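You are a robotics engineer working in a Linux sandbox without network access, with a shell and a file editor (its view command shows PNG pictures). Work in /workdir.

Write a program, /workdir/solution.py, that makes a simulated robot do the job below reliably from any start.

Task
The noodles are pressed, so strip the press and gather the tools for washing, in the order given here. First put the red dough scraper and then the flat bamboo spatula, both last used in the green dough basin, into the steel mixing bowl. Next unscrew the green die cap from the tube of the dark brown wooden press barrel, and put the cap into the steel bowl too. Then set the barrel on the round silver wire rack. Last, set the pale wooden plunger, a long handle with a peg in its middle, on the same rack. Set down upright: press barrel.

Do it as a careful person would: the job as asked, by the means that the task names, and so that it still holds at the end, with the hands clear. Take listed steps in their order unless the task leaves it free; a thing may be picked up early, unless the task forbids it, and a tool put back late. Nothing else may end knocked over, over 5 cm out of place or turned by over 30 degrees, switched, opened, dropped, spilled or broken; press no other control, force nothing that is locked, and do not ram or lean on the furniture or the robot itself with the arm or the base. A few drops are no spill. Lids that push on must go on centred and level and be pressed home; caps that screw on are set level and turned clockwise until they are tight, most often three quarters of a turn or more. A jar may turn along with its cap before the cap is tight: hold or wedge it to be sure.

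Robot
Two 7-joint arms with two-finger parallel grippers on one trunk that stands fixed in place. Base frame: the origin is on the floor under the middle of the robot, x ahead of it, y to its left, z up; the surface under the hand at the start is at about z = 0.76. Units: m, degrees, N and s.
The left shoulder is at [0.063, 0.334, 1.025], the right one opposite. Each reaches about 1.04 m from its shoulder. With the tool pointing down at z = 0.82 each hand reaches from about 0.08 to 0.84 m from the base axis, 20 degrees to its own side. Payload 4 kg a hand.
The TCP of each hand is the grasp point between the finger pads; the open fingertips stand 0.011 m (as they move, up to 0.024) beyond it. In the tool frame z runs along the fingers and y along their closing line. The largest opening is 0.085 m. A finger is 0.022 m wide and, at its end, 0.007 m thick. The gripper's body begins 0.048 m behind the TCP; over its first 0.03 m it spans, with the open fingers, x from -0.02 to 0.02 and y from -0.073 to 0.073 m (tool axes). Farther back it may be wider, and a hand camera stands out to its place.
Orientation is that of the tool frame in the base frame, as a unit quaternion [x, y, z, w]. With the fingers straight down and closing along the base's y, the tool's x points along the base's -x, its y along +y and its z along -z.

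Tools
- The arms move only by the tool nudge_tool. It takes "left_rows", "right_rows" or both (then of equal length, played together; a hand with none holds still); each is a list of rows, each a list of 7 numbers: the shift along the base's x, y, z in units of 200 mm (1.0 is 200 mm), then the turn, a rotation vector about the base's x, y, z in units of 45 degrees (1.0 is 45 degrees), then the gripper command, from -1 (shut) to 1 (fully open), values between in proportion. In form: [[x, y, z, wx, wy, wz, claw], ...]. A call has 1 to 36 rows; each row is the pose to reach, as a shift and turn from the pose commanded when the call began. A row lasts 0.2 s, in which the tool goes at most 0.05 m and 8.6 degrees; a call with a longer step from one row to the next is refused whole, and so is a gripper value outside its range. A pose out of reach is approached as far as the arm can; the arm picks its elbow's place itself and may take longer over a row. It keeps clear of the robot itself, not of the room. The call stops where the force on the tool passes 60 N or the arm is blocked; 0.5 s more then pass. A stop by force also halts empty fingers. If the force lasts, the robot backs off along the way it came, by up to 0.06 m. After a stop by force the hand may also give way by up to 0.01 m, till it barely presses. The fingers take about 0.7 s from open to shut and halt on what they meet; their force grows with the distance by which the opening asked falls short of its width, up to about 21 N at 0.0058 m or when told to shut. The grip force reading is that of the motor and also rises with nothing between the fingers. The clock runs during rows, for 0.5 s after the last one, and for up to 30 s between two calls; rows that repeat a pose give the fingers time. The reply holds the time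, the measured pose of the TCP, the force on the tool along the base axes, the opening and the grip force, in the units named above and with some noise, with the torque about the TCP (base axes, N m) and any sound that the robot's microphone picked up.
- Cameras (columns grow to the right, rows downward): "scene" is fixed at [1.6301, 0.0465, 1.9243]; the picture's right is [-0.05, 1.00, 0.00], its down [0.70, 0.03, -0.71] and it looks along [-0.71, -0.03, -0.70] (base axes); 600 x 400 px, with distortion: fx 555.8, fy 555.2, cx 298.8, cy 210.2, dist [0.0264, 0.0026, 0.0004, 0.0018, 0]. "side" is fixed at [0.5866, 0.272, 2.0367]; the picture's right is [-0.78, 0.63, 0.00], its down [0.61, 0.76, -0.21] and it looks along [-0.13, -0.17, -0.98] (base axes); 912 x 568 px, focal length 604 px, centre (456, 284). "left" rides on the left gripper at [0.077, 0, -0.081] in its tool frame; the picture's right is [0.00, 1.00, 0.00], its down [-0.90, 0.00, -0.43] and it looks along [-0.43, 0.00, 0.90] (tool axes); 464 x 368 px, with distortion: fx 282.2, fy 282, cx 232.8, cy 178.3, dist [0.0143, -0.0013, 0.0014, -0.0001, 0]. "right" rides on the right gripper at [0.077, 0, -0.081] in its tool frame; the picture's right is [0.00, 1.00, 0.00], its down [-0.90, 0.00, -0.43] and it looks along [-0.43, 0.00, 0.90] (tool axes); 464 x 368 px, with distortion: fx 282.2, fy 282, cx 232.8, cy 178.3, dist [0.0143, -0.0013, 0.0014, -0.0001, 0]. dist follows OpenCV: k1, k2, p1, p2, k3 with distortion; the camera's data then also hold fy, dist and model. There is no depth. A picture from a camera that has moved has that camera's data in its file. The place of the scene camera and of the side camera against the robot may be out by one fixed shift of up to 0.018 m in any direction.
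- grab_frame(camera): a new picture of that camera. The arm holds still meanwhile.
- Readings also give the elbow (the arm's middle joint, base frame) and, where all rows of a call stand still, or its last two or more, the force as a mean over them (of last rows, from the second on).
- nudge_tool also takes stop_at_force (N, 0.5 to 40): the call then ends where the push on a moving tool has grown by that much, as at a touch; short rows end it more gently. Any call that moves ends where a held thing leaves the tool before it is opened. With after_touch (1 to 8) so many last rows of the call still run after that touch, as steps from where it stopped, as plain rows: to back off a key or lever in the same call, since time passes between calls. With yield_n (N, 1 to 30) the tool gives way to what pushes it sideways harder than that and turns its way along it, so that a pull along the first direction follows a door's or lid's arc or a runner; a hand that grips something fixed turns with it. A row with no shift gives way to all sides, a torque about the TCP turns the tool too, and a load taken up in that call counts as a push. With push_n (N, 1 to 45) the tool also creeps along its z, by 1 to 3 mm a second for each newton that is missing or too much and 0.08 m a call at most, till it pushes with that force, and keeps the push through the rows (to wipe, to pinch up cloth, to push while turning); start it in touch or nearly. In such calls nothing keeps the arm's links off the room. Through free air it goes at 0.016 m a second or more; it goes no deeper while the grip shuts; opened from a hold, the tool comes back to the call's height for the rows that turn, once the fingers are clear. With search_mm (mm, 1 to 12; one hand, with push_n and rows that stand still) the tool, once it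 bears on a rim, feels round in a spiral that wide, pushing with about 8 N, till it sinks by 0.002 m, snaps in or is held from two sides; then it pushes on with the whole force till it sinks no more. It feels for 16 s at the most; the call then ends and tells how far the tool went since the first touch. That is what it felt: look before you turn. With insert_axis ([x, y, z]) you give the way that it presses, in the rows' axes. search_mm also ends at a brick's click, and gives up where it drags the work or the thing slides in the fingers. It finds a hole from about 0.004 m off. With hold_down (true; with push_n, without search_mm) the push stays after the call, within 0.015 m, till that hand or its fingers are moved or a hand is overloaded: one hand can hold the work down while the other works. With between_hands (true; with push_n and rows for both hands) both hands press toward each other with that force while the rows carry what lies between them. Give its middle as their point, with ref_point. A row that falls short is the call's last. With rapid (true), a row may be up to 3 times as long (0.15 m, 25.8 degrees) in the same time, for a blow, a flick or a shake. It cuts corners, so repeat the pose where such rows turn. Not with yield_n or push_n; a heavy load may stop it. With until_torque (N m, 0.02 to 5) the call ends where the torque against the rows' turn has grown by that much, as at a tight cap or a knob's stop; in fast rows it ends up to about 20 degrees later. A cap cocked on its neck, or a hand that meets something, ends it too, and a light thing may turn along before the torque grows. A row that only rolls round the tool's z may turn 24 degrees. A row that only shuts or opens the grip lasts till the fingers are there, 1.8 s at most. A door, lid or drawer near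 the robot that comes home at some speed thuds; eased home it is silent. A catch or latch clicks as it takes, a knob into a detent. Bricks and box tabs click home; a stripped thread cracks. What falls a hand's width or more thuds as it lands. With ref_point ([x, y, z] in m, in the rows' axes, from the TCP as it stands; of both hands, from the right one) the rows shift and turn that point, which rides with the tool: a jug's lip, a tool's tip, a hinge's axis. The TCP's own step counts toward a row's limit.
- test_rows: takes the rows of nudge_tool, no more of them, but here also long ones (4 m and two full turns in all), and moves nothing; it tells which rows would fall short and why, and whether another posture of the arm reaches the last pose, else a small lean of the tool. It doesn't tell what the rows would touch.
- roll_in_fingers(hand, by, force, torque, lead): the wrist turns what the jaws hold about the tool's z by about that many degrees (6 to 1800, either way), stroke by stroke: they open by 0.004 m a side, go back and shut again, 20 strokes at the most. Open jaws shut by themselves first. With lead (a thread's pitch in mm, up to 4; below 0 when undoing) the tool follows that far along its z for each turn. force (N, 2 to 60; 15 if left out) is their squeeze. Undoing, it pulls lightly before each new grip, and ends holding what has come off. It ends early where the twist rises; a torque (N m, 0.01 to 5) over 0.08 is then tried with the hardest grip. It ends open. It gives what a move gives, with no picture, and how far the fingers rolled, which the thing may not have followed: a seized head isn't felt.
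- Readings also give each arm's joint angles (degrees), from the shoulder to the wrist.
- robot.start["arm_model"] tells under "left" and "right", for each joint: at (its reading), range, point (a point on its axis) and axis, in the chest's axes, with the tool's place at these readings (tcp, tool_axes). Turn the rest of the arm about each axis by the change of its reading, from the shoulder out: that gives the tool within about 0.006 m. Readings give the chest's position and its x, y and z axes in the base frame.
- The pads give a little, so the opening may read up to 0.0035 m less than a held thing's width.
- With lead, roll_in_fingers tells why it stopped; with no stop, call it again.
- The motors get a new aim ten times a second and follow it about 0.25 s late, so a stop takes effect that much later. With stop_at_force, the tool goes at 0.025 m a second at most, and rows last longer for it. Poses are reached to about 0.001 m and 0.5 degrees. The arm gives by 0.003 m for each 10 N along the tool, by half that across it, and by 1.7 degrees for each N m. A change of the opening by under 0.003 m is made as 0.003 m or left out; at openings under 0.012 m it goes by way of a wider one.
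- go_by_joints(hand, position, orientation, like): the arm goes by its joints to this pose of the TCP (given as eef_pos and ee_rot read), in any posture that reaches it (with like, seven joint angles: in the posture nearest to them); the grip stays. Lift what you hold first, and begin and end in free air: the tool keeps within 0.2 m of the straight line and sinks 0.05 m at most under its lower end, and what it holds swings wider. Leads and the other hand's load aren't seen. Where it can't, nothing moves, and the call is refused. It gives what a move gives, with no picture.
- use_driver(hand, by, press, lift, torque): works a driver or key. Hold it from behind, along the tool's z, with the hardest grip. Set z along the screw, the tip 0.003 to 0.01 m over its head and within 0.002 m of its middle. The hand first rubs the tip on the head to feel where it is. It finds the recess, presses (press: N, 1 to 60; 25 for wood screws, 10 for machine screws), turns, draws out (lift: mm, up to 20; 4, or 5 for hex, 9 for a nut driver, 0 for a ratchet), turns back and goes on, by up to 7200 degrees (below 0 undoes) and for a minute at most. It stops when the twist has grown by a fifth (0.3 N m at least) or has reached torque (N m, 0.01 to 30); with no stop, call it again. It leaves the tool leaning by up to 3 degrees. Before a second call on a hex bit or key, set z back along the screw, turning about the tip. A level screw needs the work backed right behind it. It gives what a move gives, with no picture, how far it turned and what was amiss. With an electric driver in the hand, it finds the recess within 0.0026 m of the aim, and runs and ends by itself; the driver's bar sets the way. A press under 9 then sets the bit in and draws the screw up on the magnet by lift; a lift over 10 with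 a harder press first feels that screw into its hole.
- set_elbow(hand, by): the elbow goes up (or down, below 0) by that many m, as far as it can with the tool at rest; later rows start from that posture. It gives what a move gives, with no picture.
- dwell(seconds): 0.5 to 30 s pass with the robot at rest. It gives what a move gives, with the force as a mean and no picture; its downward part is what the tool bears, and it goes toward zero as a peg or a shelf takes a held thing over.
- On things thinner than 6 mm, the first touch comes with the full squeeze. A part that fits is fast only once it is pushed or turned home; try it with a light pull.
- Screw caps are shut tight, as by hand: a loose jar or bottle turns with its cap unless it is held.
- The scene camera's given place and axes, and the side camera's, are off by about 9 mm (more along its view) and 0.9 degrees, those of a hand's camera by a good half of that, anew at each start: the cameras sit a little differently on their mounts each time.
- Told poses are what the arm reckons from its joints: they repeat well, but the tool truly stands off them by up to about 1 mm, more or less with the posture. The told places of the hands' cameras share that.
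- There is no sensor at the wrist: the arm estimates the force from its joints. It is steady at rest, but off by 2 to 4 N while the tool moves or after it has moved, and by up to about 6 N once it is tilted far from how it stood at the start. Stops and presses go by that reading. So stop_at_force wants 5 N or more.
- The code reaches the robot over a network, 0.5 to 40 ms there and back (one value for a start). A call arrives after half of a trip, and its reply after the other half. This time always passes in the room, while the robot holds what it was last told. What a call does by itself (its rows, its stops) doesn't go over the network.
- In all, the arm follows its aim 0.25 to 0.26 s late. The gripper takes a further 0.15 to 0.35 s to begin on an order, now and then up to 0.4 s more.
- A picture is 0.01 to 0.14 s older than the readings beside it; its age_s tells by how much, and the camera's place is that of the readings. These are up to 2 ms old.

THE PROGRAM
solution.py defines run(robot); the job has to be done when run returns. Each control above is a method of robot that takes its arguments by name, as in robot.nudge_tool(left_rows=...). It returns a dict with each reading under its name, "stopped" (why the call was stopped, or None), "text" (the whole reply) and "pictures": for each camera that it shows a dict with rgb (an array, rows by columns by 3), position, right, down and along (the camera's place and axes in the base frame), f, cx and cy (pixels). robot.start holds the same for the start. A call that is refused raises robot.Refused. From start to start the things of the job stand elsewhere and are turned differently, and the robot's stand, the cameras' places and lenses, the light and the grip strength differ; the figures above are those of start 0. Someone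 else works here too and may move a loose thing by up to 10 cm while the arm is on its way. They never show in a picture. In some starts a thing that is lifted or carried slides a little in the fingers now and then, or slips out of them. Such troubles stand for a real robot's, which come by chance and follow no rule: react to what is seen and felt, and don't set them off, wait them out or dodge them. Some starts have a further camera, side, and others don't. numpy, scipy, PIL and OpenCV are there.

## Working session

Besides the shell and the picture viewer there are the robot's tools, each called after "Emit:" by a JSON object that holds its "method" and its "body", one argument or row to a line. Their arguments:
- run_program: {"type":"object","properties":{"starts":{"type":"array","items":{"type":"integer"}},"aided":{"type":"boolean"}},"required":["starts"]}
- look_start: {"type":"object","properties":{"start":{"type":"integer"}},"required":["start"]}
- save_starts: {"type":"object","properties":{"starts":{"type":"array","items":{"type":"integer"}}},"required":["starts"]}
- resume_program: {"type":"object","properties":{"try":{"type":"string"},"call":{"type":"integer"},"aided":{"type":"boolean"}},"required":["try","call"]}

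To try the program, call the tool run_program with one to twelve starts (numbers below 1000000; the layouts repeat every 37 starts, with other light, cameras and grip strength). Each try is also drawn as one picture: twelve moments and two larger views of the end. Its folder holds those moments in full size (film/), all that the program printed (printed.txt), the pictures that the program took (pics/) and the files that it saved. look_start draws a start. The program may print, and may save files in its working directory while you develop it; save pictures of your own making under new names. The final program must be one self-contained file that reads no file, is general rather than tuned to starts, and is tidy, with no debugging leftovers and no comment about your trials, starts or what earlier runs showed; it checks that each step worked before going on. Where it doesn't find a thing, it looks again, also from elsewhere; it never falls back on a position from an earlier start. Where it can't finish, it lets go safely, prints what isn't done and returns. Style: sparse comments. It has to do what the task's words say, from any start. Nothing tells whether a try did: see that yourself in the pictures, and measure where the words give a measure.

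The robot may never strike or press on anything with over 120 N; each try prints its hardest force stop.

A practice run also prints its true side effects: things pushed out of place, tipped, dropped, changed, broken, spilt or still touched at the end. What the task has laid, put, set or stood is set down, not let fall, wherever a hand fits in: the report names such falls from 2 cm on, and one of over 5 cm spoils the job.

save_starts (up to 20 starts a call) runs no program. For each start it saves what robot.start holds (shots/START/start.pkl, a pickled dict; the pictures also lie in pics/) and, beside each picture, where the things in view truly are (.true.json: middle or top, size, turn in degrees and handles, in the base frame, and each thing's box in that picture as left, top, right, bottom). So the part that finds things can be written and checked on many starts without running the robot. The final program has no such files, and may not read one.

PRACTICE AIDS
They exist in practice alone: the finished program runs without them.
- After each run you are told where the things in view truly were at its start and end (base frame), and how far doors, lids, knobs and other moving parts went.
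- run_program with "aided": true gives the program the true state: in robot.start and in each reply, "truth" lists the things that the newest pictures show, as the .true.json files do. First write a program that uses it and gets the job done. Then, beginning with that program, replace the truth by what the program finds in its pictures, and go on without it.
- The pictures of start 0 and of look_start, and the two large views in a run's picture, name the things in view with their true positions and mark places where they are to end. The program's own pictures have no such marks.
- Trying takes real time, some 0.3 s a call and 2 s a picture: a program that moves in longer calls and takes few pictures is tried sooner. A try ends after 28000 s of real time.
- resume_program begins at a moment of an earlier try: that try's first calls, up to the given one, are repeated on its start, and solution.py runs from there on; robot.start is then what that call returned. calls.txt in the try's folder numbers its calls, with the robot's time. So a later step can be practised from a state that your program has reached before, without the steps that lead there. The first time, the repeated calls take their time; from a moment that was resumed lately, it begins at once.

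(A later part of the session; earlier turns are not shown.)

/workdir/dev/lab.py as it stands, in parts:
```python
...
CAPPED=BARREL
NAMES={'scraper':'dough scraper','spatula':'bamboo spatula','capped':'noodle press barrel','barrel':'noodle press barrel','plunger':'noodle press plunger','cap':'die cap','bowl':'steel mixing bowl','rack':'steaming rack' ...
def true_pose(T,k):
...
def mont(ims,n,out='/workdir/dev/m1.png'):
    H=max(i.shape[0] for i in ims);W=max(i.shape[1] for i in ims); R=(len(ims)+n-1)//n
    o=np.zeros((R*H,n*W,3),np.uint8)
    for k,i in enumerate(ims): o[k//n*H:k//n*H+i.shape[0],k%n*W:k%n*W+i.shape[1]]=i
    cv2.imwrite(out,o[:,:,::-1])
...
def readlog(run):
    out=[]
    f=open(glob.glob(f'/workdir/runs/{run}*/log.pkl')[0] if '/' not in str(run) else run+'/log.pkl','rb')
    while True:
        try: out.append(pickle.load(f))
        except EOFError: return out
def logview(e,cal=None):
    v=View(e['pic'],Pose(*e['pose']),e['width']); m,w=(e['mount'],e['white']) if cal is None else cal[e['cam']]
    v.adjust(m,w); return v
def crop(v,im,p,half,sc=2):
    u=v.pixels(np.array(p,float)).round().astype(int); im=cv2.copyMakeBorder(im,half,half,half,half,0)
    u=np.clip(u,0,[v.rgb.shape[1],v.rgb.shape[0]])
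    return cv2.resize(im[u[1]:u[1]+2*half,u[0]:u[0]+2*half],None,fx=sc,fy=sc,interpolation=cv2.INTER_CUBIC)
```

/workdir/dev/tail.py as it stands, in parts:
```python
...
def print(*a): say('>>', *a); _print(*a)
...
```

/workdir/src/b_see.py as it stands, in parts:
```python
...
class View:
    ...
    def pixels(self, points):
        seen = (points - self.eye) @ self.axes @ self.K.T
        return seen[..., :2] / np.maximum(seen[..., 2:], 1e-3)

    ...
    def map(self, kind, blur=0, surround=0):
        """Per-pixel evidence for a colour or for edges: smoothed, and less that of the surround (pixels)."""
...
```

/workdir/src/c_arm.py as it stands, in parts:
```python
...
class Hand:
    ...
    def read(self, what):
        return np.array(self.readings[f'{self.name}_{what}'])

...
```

```bash
cd /workdir; grep -A42 "DROP barrel" runs/012_start3/debug.txt | grep -v "see rack" | cut -c1-200 | head -32; echo; grep -A14 "DROP barrel" runs/012_start7/debug.txt | grep -v "see rack"| cut -c1-200; echo;  grep -A40 "DROP plunger" runs/012_start12/debug.txt | grep -v "see rack"| cut -c1-200
```

```text
[211 346s] !! DROP barrel row 3 tcp [ 0.491 -0.4    0.93 ]
[212 348s] >> Trying again: the barrel slipped out
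[219 355s] see barrel q 0.39 at [ 0.508 -0.297  0.76 ] yaw 148 tilt 0 | err [0 0 0] yaw -0
[223 359s] see barrel q 0.59 at [ 0.508 -0.297  0.76 ] yaw 148 tilt 0 | err [0 0 0] yaw -0
[227 364s]   check barrel q 0.44 diff 2  err [1 1 0] yaw -1
[230 370s]   shut right z 0.8509 slant 0 w 0.0381 [ 24  34  30 103 -22  48 -16] off [-1.  0. 44.]
[231 371s] ~ moved rack [0.503, -0.531, 0.786] 1.0 -> [0.497, -0.529, 0.786] 3.0 0
[232 373s] ~ moved rack [0.497, -0.529, 0.786] 3.0 -> [0.349, -0.745, 0.786] -25.0 0
[234 378s] ~ moved rack [0.349, -0.745, 0.786] -25.0 -> [0.352, -0.744, 0.809] -27.0 20
[234 378s]   touch z 0.8686 goal 0.9009 F [ 2.2  1.7 -1.1] w 0.0372
[235 379s] ~ moved barrel [0.46, -0.566, 0.825] -48.0 -> [0.506, -0.513, 0.788] -49.0 102
[235 379s] ~ moved rack [0.352, -0.744, 0.809] -27.0 -> [0.34, -0.751, 0.786] -25.0 0
[236 380s] ~ moved barrel [0.506, -0.513, 0.788] -49.0 -> [0.511, -0.519, 0.788] -49.0 102
[241 384s] see barrel q 0.23 at [ 0.475 -0.561  0.76 ] yaw -39 tilt 0 | err [-36 -42  19] yaw 10 tilt 102
[245 388s]   CHECK FAILED barrel q 0.21 diff 22  err [-46 -23  19] yaw 7 tilt 102
[245 388s] >> Trying again: the barrel has moved
[251 393s] see barrel q 0.31 at [ 0.501 -0.578  0.788] yaw -50 tilt 99 | err [ 25 -28  -8] yaw -1 tilt 102
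[251 393s] >> Trying again: there is no way to grip the barrel
[255 399s] see barrel q 0.37 at [ 0.464 -0.537  0.782] yaw -49 tilt 93 | err [-11  12  -8] yaw -0 tilt 102
[255 399s] >> Trying again: there is no way to grip the barrel
[259 404s] see barrel q 0.33 at [ 0.485 -0.537  0.766] yaw 132 tilt 91 | err [-61 -50 -23] yaw 1 tilt 102
[259 404s] >> Trying again: there is no way to grip the barrel
[263 409s] see barrel q 0.32 at [ 0.472 -0.555  0.78 ] yaw 133 tilt 86 | err [-5 -4 -4] yaw 2 tilt 102
[263 409s] >> Trying again: there is no way to grip the barrel
[267 414s] see barrel q 0.28 at [ 0.469 -0.552  0.806] yaw -44 tilt 174 | err [-41 -28 -29] yaw 5 tilt 102
[267 414s] >> Trying again: there is no way to grip the barrel
[271 420s] see barrel q 0.25 at [ 0.496 -0.549  0.783] yaw -47 tilt 84 | err [-49 -62   0] yaw 2 tilt 102
[271 420s] >> Trying again: there is no way to grip the barrel
[275 425s] see barrel q 0.31 at [ 0.48  -0.544  0.767] yaw -50 tilt 56 | err [ 0 -1  5] yaw -1 tilt 102
[275 425s] >> Trying again: there is no way to grip the barrel
[279 429s] see barrel q 0.37 at [ 0.475 -0.553  0.784] yaw 134 tilt 89 | err [-2 -2 -3] yaw 3 tilt 102
[279 429s] >> Trying again: there is no way to grip the barrel

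[179 301s] !! DROP barrel row 2 tcp [ 0.472 -0.372  0.931]
[180 303s] >> Trying again: the barrel slipped out
[187 309s] see barrel q 0.14 at [ 0.615 -0.259  0.794] yaw 136 tilt 60 | err [107 -52  30] yaw -24 tilt 102
[191 314s] see barrel q 0.51 at [ 0.504 -0.212  0.8  ] yaw 157 tilt 103 | err [-1 -1  2] yaw -3 tilt 102
[195 320s] see barrel q 0.52 at [ 0.507 -0.211  0.798] yaw -20 tilt 101 | err [0 0 1] yaw -0 tilt 102
[199 327s]   CHECK FAILED barrel q 0.12 diff 8  err [1 8 1] yaw -0 tilt 102
[199 327s] >> Trying again: the barrel has moved
[201 330s] !! short right [ 0.561 -0.084  0.888] -> [ 0.561 -0.084  0.97 ] miss [-1. -1. -7.] 0.4 deg [ 38.  63.  20.  26.   0. 117.  47.] ['right hand out of reach, approached as far as the arm can: 
[208 340s] see barrel q 0.53 at [ 0.507 -0.212  0.8  ] yaw -20 tilt 101 | err [0 0 3] yaw -0 tilt 102
[212 346s]   CHECK FAILED barrel q 0.13 diff 160  err [   7 -196    3] yaw -4 tilt 102
[212 346s] >> Trying again: the barrel has moved
[221 358s] see barrel q 0.57 at [ 0.508 -0.211  0.795] yaw -20 tilt 101 | err [ 1  1 -2] yaw 0 tilt 102
[225 365s]   CHECK FAILED barrel q 0.12 diff 8  err [ 2  0 -2] yaw 5 tilt 102

[250 411s] !! DROP plunger row 6 tcp [ 0.618 -0.44   0.945]
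[251 412s] >> Trying again: the plunger slipped out
[258 421s] see plunger q 0.30 at [ 0.72  -0.299  0.76 ] yaw 124 tilt 0 | err [-27 -14  31] yaw -6 tilt 102
[262 425s] see plunger q 0.32 at [ 0.7   -0.318  0.78 ] yaw -52 tilt 87 | err [-1  1 -3] yaw -2 tilt 102
[266 431s]   CHECK FAILED plunger q 0.21 diff 121  err [ -8 -95  -3] yaw 74 tilt 102
[266 431s] >> Trying again: the plunger has moved
[274 440s] see plunger q 0.33 at [ 0.706 -0.318  0.778] yaw -51 tilt 66 | err [ 1 -1 15] yaw -1 tilt 102
[278 446s]   CHECK FAILED plunger q 0.22 diff 88  err [-83 -59  15] yaw 11 tilt 102
[278 446s] >> Trying again: the plunger has moved
[286 456s] see plunger q 0.22 at [ 0.722 -0.346  0.795] yaw 129 tilt 101 | err [ 14 -21  -1] yaw -1 tilt 102
[290 460s] see plunger q 0.27 at [ 0.675 -0.286  0.786] yaw 127 tilt 90 | err [-27  34   0] yaw -3 tilt 102
[294 465s] see plunger q 0.45 at [ 0.704 -0.318  0.768] yaw -50 tilt 82 | err [  1   2 -10] yaw 0 tilt 102
[298 471s]   CHECK FAILED plunger q 0.25 diff 134  err [-74 -27 -10] yaw -82 tilt 102
[298 471s] >> Trying again: the plunger has moved
[306 482s] see plunger q 0.33 at [ 0.692 -0.274  0.784] yaw -52 tilt 104 | err [-100  -21  -16] yaw -2 tilt 102
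[310 487s] see plunger q 0.37 at [ 0.704 -0.324  0.8  ] yaw 129 tilt 95 | err [ 0 -2  9] yaw -1 tilt 102
[314 493s]   CHECK FAILED plunger q 0.15 diff 83  err [-45 -19   9] yaw 25 tilt 102
[314 493s] >> Trying again: the plunger has moved
[322 503s] see plunger q 0.19 at [ 0.71  -0.306  0.76 ] yaw -51 tilt 0 | err [-37 -21  31] yaw -1 tilt 102
[326 508s] see plunger q 0.47 at [ 0.706 -0.319  0.779] yaw -50 tilt 100 | err [  1   3 -16] yaw -0 tilt 102
[330 512s] see plunger q 0.18 at [ 0.71  -0.304  0.76 ] yaw -51 tilt 0 | err [-37 -19  31] yaw -1 tilt 102
[334 517s] see plunger q 0.24 at [ 0.71  -0.308  0.76 ] yaw -50 tilt 0 | err [-37 -23  31] yaw -0 tilt 102
[338 521s] see plunger q 0.18 at [ 0.721 -0.355  0.778] yaw 134 tilt 95 | err [ 12 -28 -13] yaw 4 tilt 102
[342 525s] see plunger q 0.44 at [ 0.698 -0.325  0.794] yaw -55 tilt 67 | err [ -6 -10  30] yaw -5 tilt 102
[346 532s] see plunger q 0.20 at [ 0.71  -0.305  0.76 ] yaw -51 tilt 0 | err [-37 -20  31] yaw -1 tilt 102
[350 537s] see plunger q 0.20 at [ 1.126 -0.113  0.76 ] yaw -101 tilt 0 | err [379 172  31] yaw -51 tilt 102
[354 542s] see plunger q 0.13 at [ 1.105 -0.187  0.803] yaw 80 tilt 142 | err [365  64 -28] yaw -50 tilt 102
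[358 548s] see plunger q 0.16 at [ 0.725 -0.315  0.76 ] yaw 122 tilt 0 | err [-22 -30  31] yaw -8 tilt 102
[362 554s] see plunger q 0.23 at [ 0.536 -0.29   0.794] yaw -152 tilt 153 | err [-217  -31  -43] yaw 78 tilt 102
[366 559s] see plunger q 0.18 at [ 0.559 -0.287  0.76 ] yaw 34 tilt 0 | err [-188   -2   31] yaw 84 tilt 102
[370 565s] see plunger q 0.21 at [0.467 0.192 0.76 ] yaw 98 tilt 0 | err [-280  477   31] yaw -32 tilt 102
[374 570s] see plunger q 0.16 at [0.47  0.195 0.776] yaw 103 tilt 135 | err [-262  442  -50] yaw -27 tilt 102
[378 578s] see plunger q 0.19 at [ 0.505 -0.348  0.76 ] yaw 10 tilt 0 | err [-242  -63   31] yaw 60 tilt 102
[383 586s] see plunger q 0.18 at [ 1.086 -0.183  0.798] yaw 53 tilt 133 | err [297 101 -27] yaw -77 tilt 102
[387 592s] see plunger q 0.09 at [ 0.461 -0.827  0.76 ] yaw 146 tilt 0 | err [-286 -542   31] yaw 16 tilt 102
[391 600s] see plunger q 0.07 at [ 0.285 -0.199  0.76 ] yaw -86 tilt 0 | err [-462   86   31] yaw -36 tilt 102
[395 607s] see plunger q 0.01 at [ 0.826 -0.544  0.81 ] yaw 69 tilt 0 | err [  79 -259   81] yaw -61 tilt 102
```

View /workdir/runs/012_start3/film.png

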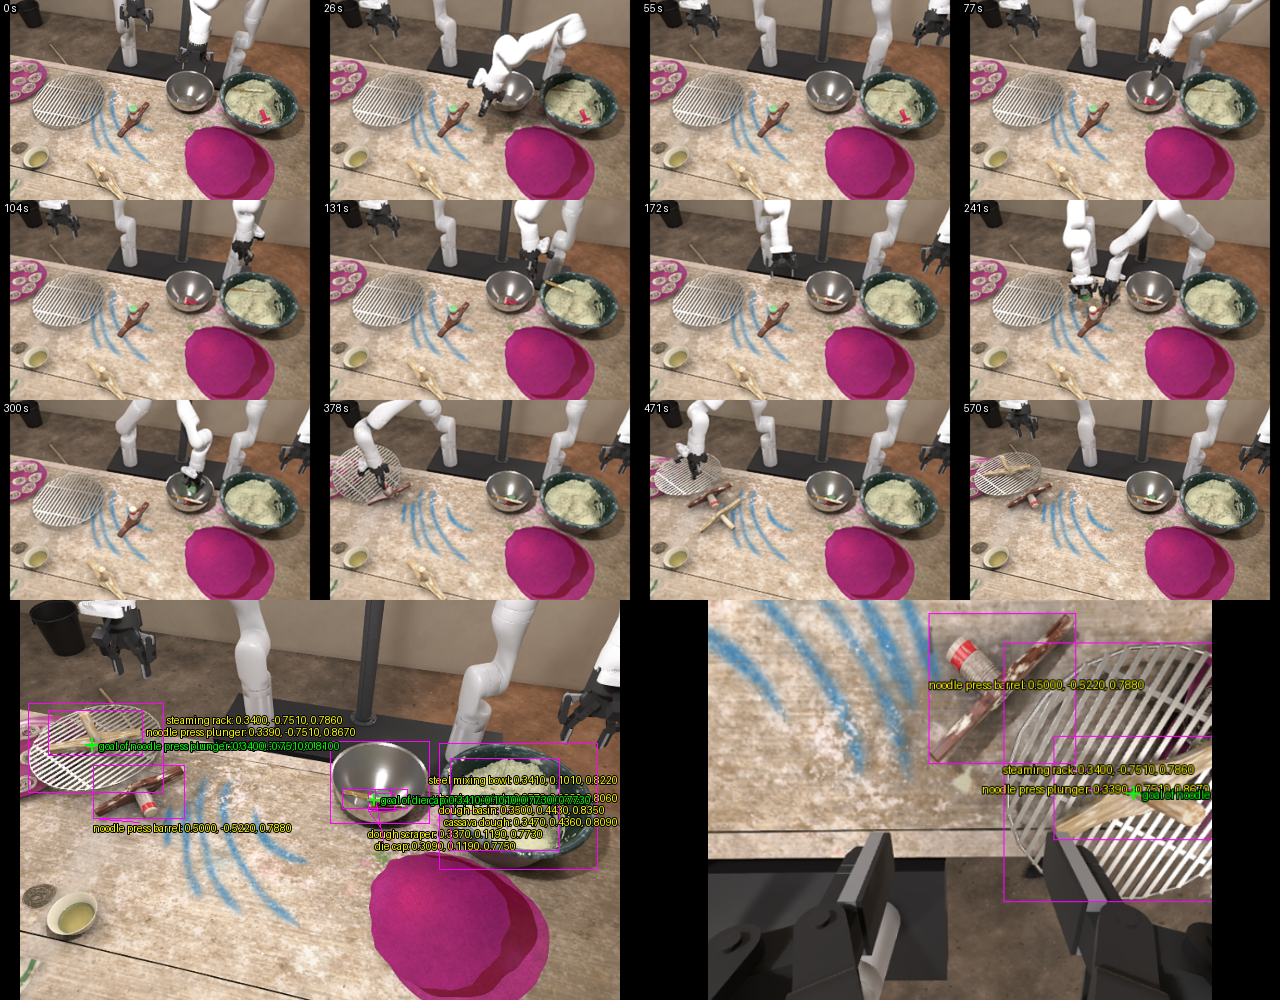

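```bash
cd /workdir; cat > dev/t16.py <<'EOF'
exec(open('/workdir/dev/lab.py').read())
ims=[]
for run,ns in (('runs/012_start7',(193,195,199,212)),('runs/012_start12',(260,262,266,298)),('runs/012_start3',(249,251,253,255))):
    by={e['n']:e for e in readlog(run)}
    for n in ns: ims.append(logview(by[n]).rgb)
mont([cv2.resize(i,None,fx=.85,fy=.85,interpolation=cv2.INTER_AREA) for i in ims],4)
print(by[251]['truth']['noodle press barrel'])
EOF
python dev/t16.py
```

```text
{'name': 'noodle press barrel', 'centre': [0.511, -0.519, 0.788], 'size': [0.26, 0.07, 0.094], 'yaw': -49.0, 'tilt': 102, 'foot_top_z': [0.724, 0.853], 'handles': [[0.422, -0.473, 0.811], [0.545, -0.615, 0.781]]}
```

View /workdir/dev/m1.png

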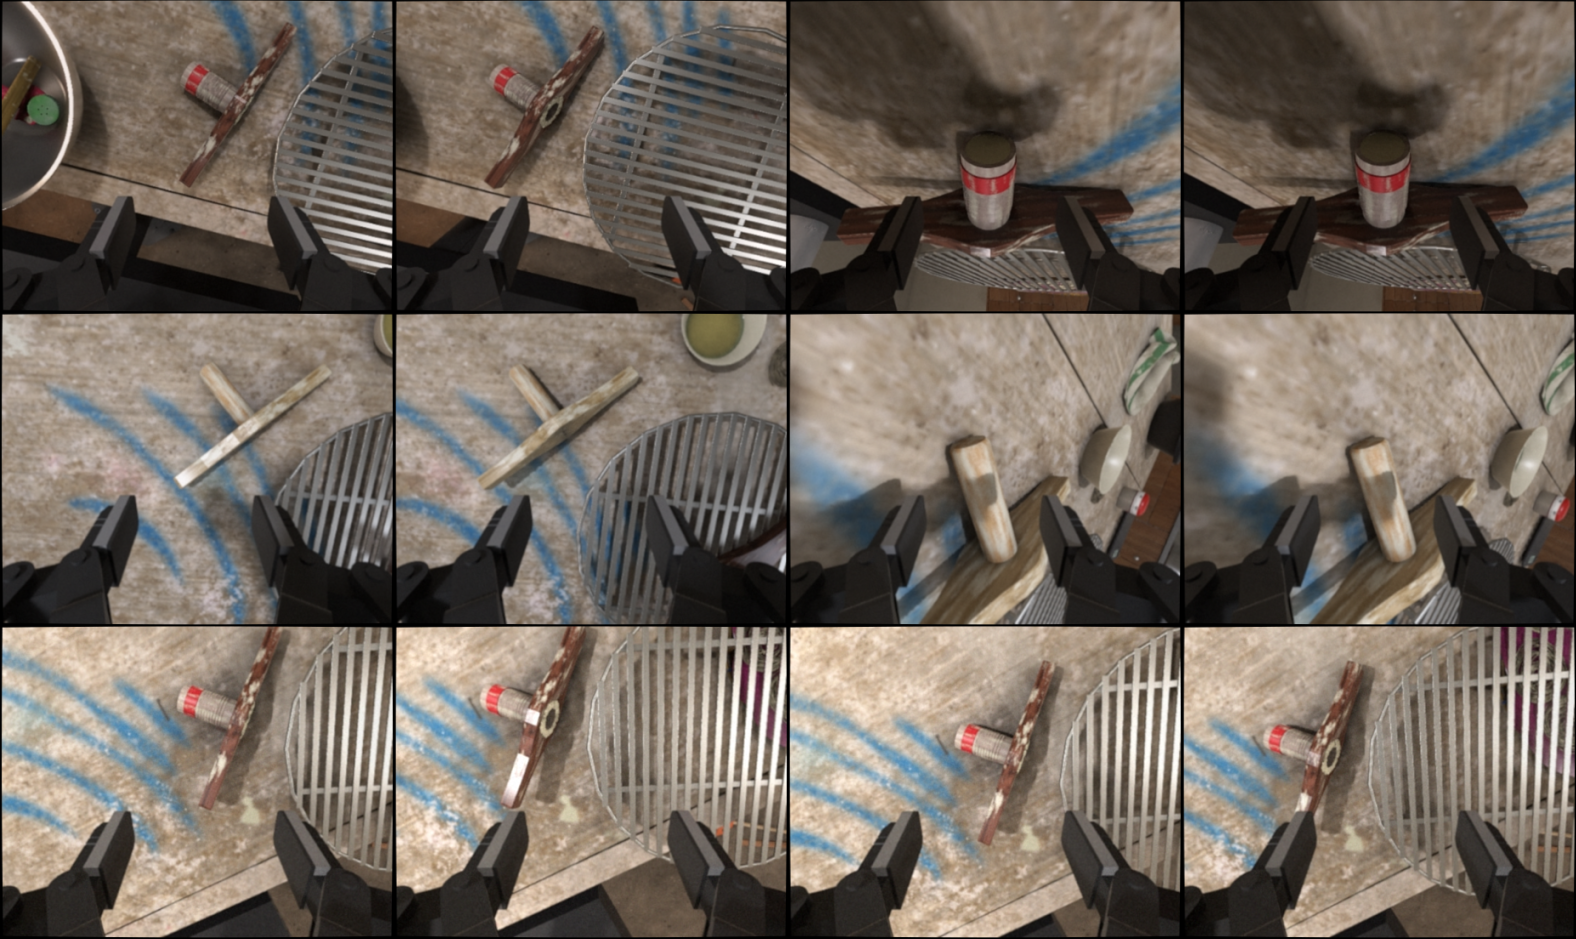

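```bash
cd /workdir; for s in 21 10 12 3 7 17 20 27; do echo == $s; grep -A12 -E "DROP (scraper|spatula|die)" runs/012_start$s/debug.txt | grep -E "DROP|see (scr|spa|die)|shut|FAILED" | awk '/DROP/{n=0} {n++; if(n<=4) print}' | cut -d']' -f2- | sed 's/ yaw [-0-9]* tilt/ t/g; s/  */ /g' | cut -c1-100; done
```

```text
== 21
 !! DROP scraper row 6 tcp [0.485 0.277 0.97 ]
 see scraper q 0.54 at [0.468 0.344 0.856] t 29 | err [-1 1 1] t 29
 see scraper q 0.60 at [0.467 0.344 0.856] t 30 | err [-2 1 1] t 29
 shut left z 0.8717 slant 0 w 0.0220 [-36 35 -48 108 33 51 15] off [ 9. 0. 17.]
 !! DROP spatula row 3 tcp [0.426 0.195 0.988]
 see spatula q 0.26 at [0.444 0.281 0.759] t 15 | err [-2 3 -3] t 180
 see spatula q 0.12 at [0.533 0.178 0.865] t 75 | err [ 87 -100 103] t 180
 see spatula q 0.22 at [0.477 0.287 0.803] t 20 | err [31 9 41] t 180
 !! DROP die cap row 5 tcp [0.456 0.042 0.995]
 see die cap q 0.11 at [0.458 0.114 0.765] t 88 | err [-74 86 -1]
 see die cap q 0.09 at [0.456 0.152 0.844] t 92 | err [-76 124 78]
 see die cap q 0.11 at [0.455 0.149 0.84 ] t 90 | err [-77 121 74]
== 10
 !! DROP scraper row 2 tcp [0.553 0.316 0.954]
 see scraper q 0.60 at [0.555 0.369 0.863] t 34 | err [0 1 0] t 32
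 shut left z 0.8785 slant 0 w 0.0216 [-15 35 -16 92 11 54 -26] off [ 6. -1. 16.]
 see scraper q 0.63 at [0.504 0.049 0.772] t 32 | err [ 0 -1 -1] t 32
 !! DROP spatula row 2 tcp [0.467 0.174 0.986]
 see spatula q 0.20 at [0.482 0.25 0.886] t 47 | err [ 2 -5 -9] t 33
 see spatula q 0.33 at [0.481 0.26 0.899] t 28 | err [1 5 4] t 33
 CHECK FAILED spatula q 0.25 diff 52 err [ 17 -47 4] t 33
 !! DROP die cap row 3 tcp [ 0.511 -0.02 0.985]
 see die cap q 0.09 at [ 0.543 -0.08 0.77 ] t 72 | err [ 2 -8 4] tilt 180
 see die cap q 0.18 at [ 0.548 -0.077 0.833] t 75 | err [ 7 -5 67] tilt 180
 see die cap q 0.11 at [0.496 0.063 0.781] t 83 | err [-45 135 15] tilt 180
== 12
 !! DROP scraper row 16 tcp [0.358 0.112 1. ]
 see scraper q 0.58 at [0.37 0.131 0.78 ] t 2 | err [1 0 1] t 2
 see spatula q 0.42 at [0.257 0.409 0.845] t 5 | err [ 0 -2 -10] t 7
 see spatula q 0.44 at [0.258 0.413 0.853] t 160 | err [ 1 2 -2] t 7
 !! DROP spatula row 5 tcp [0.35 0.136 0.996]
 see spatula q 0.51 at [0.326 0.077 0.807] t 26 | err [ 1 -1 4] t 24
 shut right z 0.8507 slant 0 w 0.0437 [ 15 34 -5 98 4 48 -13] off [-4. -0. -0.]
 shut left z 0.7880 slant 25 w 0.0288 [ 61 49 -13 90 53 42 77] off [-116. -2. 34.]
 !! DROP die cap row 4 tcp [0.36 0.018 0.987]
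 see die cap q 0.17 at [ 0.401 -0.036 0.822] t 67 | err [ 1 9 56]
 see die cap q 0.54 at [ 0.401 -0.044 0.793] t 43 | err [ 1 1 27]
 see die cap q 0.79 at [ 0.4 -0.044 0.767] t 11 | err [0 1 1]
== 3
 !! DROP scraper row 15 tcp [0.358 0.112 1. ]
 see scraper q 0.65 at [0.337 0.12 0.768] t 171 | err [ 0 1 -5] t 32
 see spatula q 0.43 at [0.256 0.411 0.848] t 18 | err [-1 0 -7] t 7
 see spatula q 0.49 at [0.257 0.412 0.854] t 164 | err [ 0 1 -1] t 7
 !! DROP spatula row 1 tcp [0.306 0.266 0.978]
 see spatula q 0.29 at [0.282 0.306 0.904] t 17 | err [ 7 -58 18] t 22
 see spatula q 0.36 at [0.275 0.364 0.886] t 31 | err [0 0 0] t 22
 shut left z 0.9012 slant 0 w 0.0213 [ 1 1 11 137 -1 42 -77] off [-1. 1. 16.]
 !! DROP die cap row 2 tcp [ 0.41 -0.021 0.977]
 see die cap q 0.84 at [ 0.459 -0.092 0.768] t 28 | err [-1 0 2]
 see die cap q 0.86 at [ 0.459 -0.092 0.769] t 25 | err [-1 0 3]
 see die cap q 0.86 at [ 0.459 -0.092 0.768] t 22 | err [-1 0 2]
== 7
 !! DROP scraper row 12 tcp [0.469 0.169 0.99 ]
 see scraper q 0.61 at [0.439 0.129 0.775] t 18 | err [ 1 0 -1] t 18
 see spatula q 0.43 at [0.36 0.412 0.861] t 15 | err [4 1 6] t 7
 see spatula q 0.47 at [0.358 0.409 0.854] t 12 | err [ 2 -2 -1] t 7
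 !! DROP spatula row 5 tcp [0.449 0.129 0.996]
 see spatula q 0.42 at [0.408 0.101 0.808] t 111 | err [-8 1 2] t 115
 shut left z 0.7877 slant 25 w 0.0288 [ -91 -56 -140 84 -16 37 124] off [-117. -1. 33.]
 !! DROP die cap row 2 tcp [ 0.455 -0.025 0.984]
 see die cap q 0.82 at [ 0.474 -0.091 0.768] t 156 | err [1 0 2]
 see die cap q 0.83 at [ 0.474 -0.091 0.767] t 165 | err [1 0 1]
 see die cap q 0.82 at [ 0.474 -0.091 0.767] t 156 | err [1 0 1]
== 17
 !! DROP scraper row 7 tcp [0.433 0.304 0.974]
 see scraper q 0.33 at [0.419 0.365 0.859] t 135 | err [-10 -2 -6] t 62
 see scraper q 0.54 at [0.43 0.367 0.865] t 60 | err [1 0 0] t 62
 see scraper q 0.53 at [0.43 0.367 0.867] t 62 | err [1 0 2] t 62
 !! DROP spatula row 15 tcp [0.386 0.213 0.993]
 see spatula q 0.59 at [0.42 0.152 0.806] t 21 | err [5 0 3] t 151
 see spatula q 0.62 at [0.414 0.15 0.802] t 31 | err [-1 -2 -1] t 151
 shut right z 0.8508 slant 0 w 0.0437 [18 43 -9 81 8 56 16] off [-0. -0. -0.]
 !! DROP die cap row 0 tcp [ 0.484 -0.029 0.974]
 see die cap q 0.67 at [ 0.547 -0.063 0.776] t 178 | err [ 1 -1 -1] tilt 148
 see die cap q 0.54 at [ 0.547 -0.063 0.775] t 167 | err [ 1 -1 -2] tilt 148
 see die cap q 0.55 at [ 0.547 -0.063 0.775] t 167 | err [ 1 -1 -2] tilt 148
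== 20
 !! DROP scraper row 12 tcp [0.417 0.222 0.99 ]
 see scraper q 0.85 at [0.396 0.134 0.769] t 25 | err [-2 0 3] t 159
 see scraper q 0.83 at [0.396 0.134 0.768] t 19 | err [-2 0 2] t 159
 see spatula q 0.38 at [0.309 0.462 0.867] t 16 | err [ 2 1 12] t 7
 !! DROP spatula row 7 tcp [0.352 0.32 0.981]
 see spatula q 0.29 at [0.332 0.374 0.885] t 67 | err [ 0 4 -9] t 34
 see spatula q 0.43 at [0.331 0.371 0.896] t 43 | err [-1 1 2] t 34
 shut left z 0.9075 slant 42 w 0.0207 [-12 37 18 100 -19 87 -4] off [-3. -0. 16.]
 !! DROP die cap row 7 tcp [0.356 0.149 1. ]
 see die cap q 0.68 at [0.369 0.118 0.776] t 14 | err [-1 0 0] tilt 15
 shut right z 0.8505 slant 0 w 0.0381 [ 30 37 5 93 -3 50 -15] off [ 1. -0. 44.]
 !! DROP barrel row 6 tcp [ 0.496 -0.451 0.931]
== 27
 !! DROP scraper row 13 tcp [0.515 0.1 0.993]
 see scraper q 0.64 at [0.477 0.057 0.763] t 160 | err [-1 1 -3] t 159
 see spatula q 0.42 at [0.408 0.364 0.861] t 7 | err [1 3 6] t 7
 see spatula q 0.46 at [0.406 0.362 0.854] t 8 | err [-1 1 -1] t 7
 !! DROP spatula row 0 tcp [0.447 0.237 0.973]
 see spatula q 0.59 at [0.426 0.337 0.854] t 4 | err [-3 4 -3] t 175
 see spatula q 0.67 at [0.429 0.334 0.855] t 166 | err [ 0 1 -2] t 175
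 shut left z 0.8730 slant 0 w 0.0205 [-40 34 -57 114 37 52 23] off [ 1. 1. 17.]
 !! DROP die cap row 2 tcp [ 0.488 -0.061 0.984]
 see die cap q 0.79 at [ 0.557 -0.152 0.763] t 29 | err [-1 -1 -3] tilt 180
 see die cap q 0.76 at [ 0.556 -0.151 0.763] t 23 | err [-2 0 -3] tilt 180
 see die cap q 0.76 at [ 0.556 -0.151 0.762] t 22 | err [-2 0 -4] tilt 180
```

```bash
cd /workdir; cat > dev/t16.py <<'EOF'
exec(open('/workdir/dev/lab.py').read())
ims=[]
for run,name,col,lo in (('runs/012_start21','die cap','green',0),('runs/012_start10','die cap','green',0),('runs/012_start21','bamboo spatula','bamboo',0)):
    L=readlog(run); k=0
    for e in L:
        t=e['truth'].get(name)
        if not t or t['centre'][2]>.78 or e['tag'][-1]!='look' or e['cam']!=('right' if col=='green' else 'left'): continue
        v=logview(e); u=v.pixels(np.array(t['centre']))
        if 20<u[0]<440 and 20<u[1]<240 and k<12:
            k+=1; im=crop(v,v.rgb,t['centre'],65,1.5); m=crop(v,v.map(col),t['centre'],65,1.5)
            im[m>0.3]=im[m>0.3]//2+[127,0,127] if k%2==0 else im[m>0.3]
            cv2.putText(im,'%d %s'%(e['n'],(v.eye[:2]-t['centre'][:2]).round(2)),(2,14),0,.45,(255,255,0),1); ims.append(im)
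    while len(ims)%8: ims.append(np.zeros((10,10,3),np.uint8))
mont(ims,8)
EOF
python dev/t16.py;  grep "see die" runs/012_start10/debug.txt | cut -c1-75 | head -20
```

```text
[213 350s] see die cap q 0.09 at [ 0.543 -0.08   0.77 ] yaw 28 tilt 72 | er
[217 354s] see die cap q 0.18 at [ 0.548 -0.077  0.833] yaw 24 tilt 75 | er
[221 359s] see die cap q 0.11 at [0.496 0.063 0.781] yaw 82 tilt 83 | err [
[225 362s] see die cap q 0.28 at [ 0.541 -0.075  0.779] yaw 32 tilt 58 | er
[231 369s] see die cap q 0.35 at [ 0.541 -0.073  0.767] yaw 35 tilt 135 | e
[235 374s] see die cap q 0.66 at [ 0.541 -0.069  0.758] yaw -38 tilt 64 | e
[241 380s] see die cap q 0.32 at [ 0.539 -0.073  0.763] yaw -35 tilt 137 | 
[245 384s] see die cap q 0.74 at [ 0.541 -0.073  0.769] yaw -2 tilt 159 | e
[251 391s] see die cap q 0.34 at [ 0.541 -0.073  0.766] yaw 34 tilt 132 | e
[255 398s] see die cap q 0.05 at [0.36  0.076 0.826] yaw 92 tilt 93 | err [
[259 402s] see die cap q 0.06 at [0.832 0.416 0.758] yaw 137 tilt 44 | err 
[263 407s] see die cap q 0.02 at [1.032 0.182 0.893] yaw -109 tilt 135 | er
[267 411s] see die cap q 0.12 at [ 0.863 -0.263  0.765] yaw 35 tilt 81 | er
[271 418s] see die cap q 0.11 at [0.973 0.296 0.769] yaw -68 tilt 127 | err
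[275 425s] see die cap q 0.12 at [ 0.553 -0.476  0.782] yaw 178 tilt 93 | e
[279 431s] see die cap q 0.09 at [ 0.848 -0.35   0.764] yaw 48 tilt 86 | er
[283 436s] see die cap q 0.08 at [ 0.71  -0.31   0.905] yaw 12 tilt 96 | er
[287 441s] see die cap q 0.12 at [ 0.541 -0.633  0.866] yaw -7 tilt 105 | e
[291 447s] see die cap q 0.10 at [ 0.805 -0.56   0.795] yaw 175 tilt 84 | e
[295 452s] see die cap q 0.14 at [ 1.1   -0.687  0.845] yaw -123 tilt 42 | 
```

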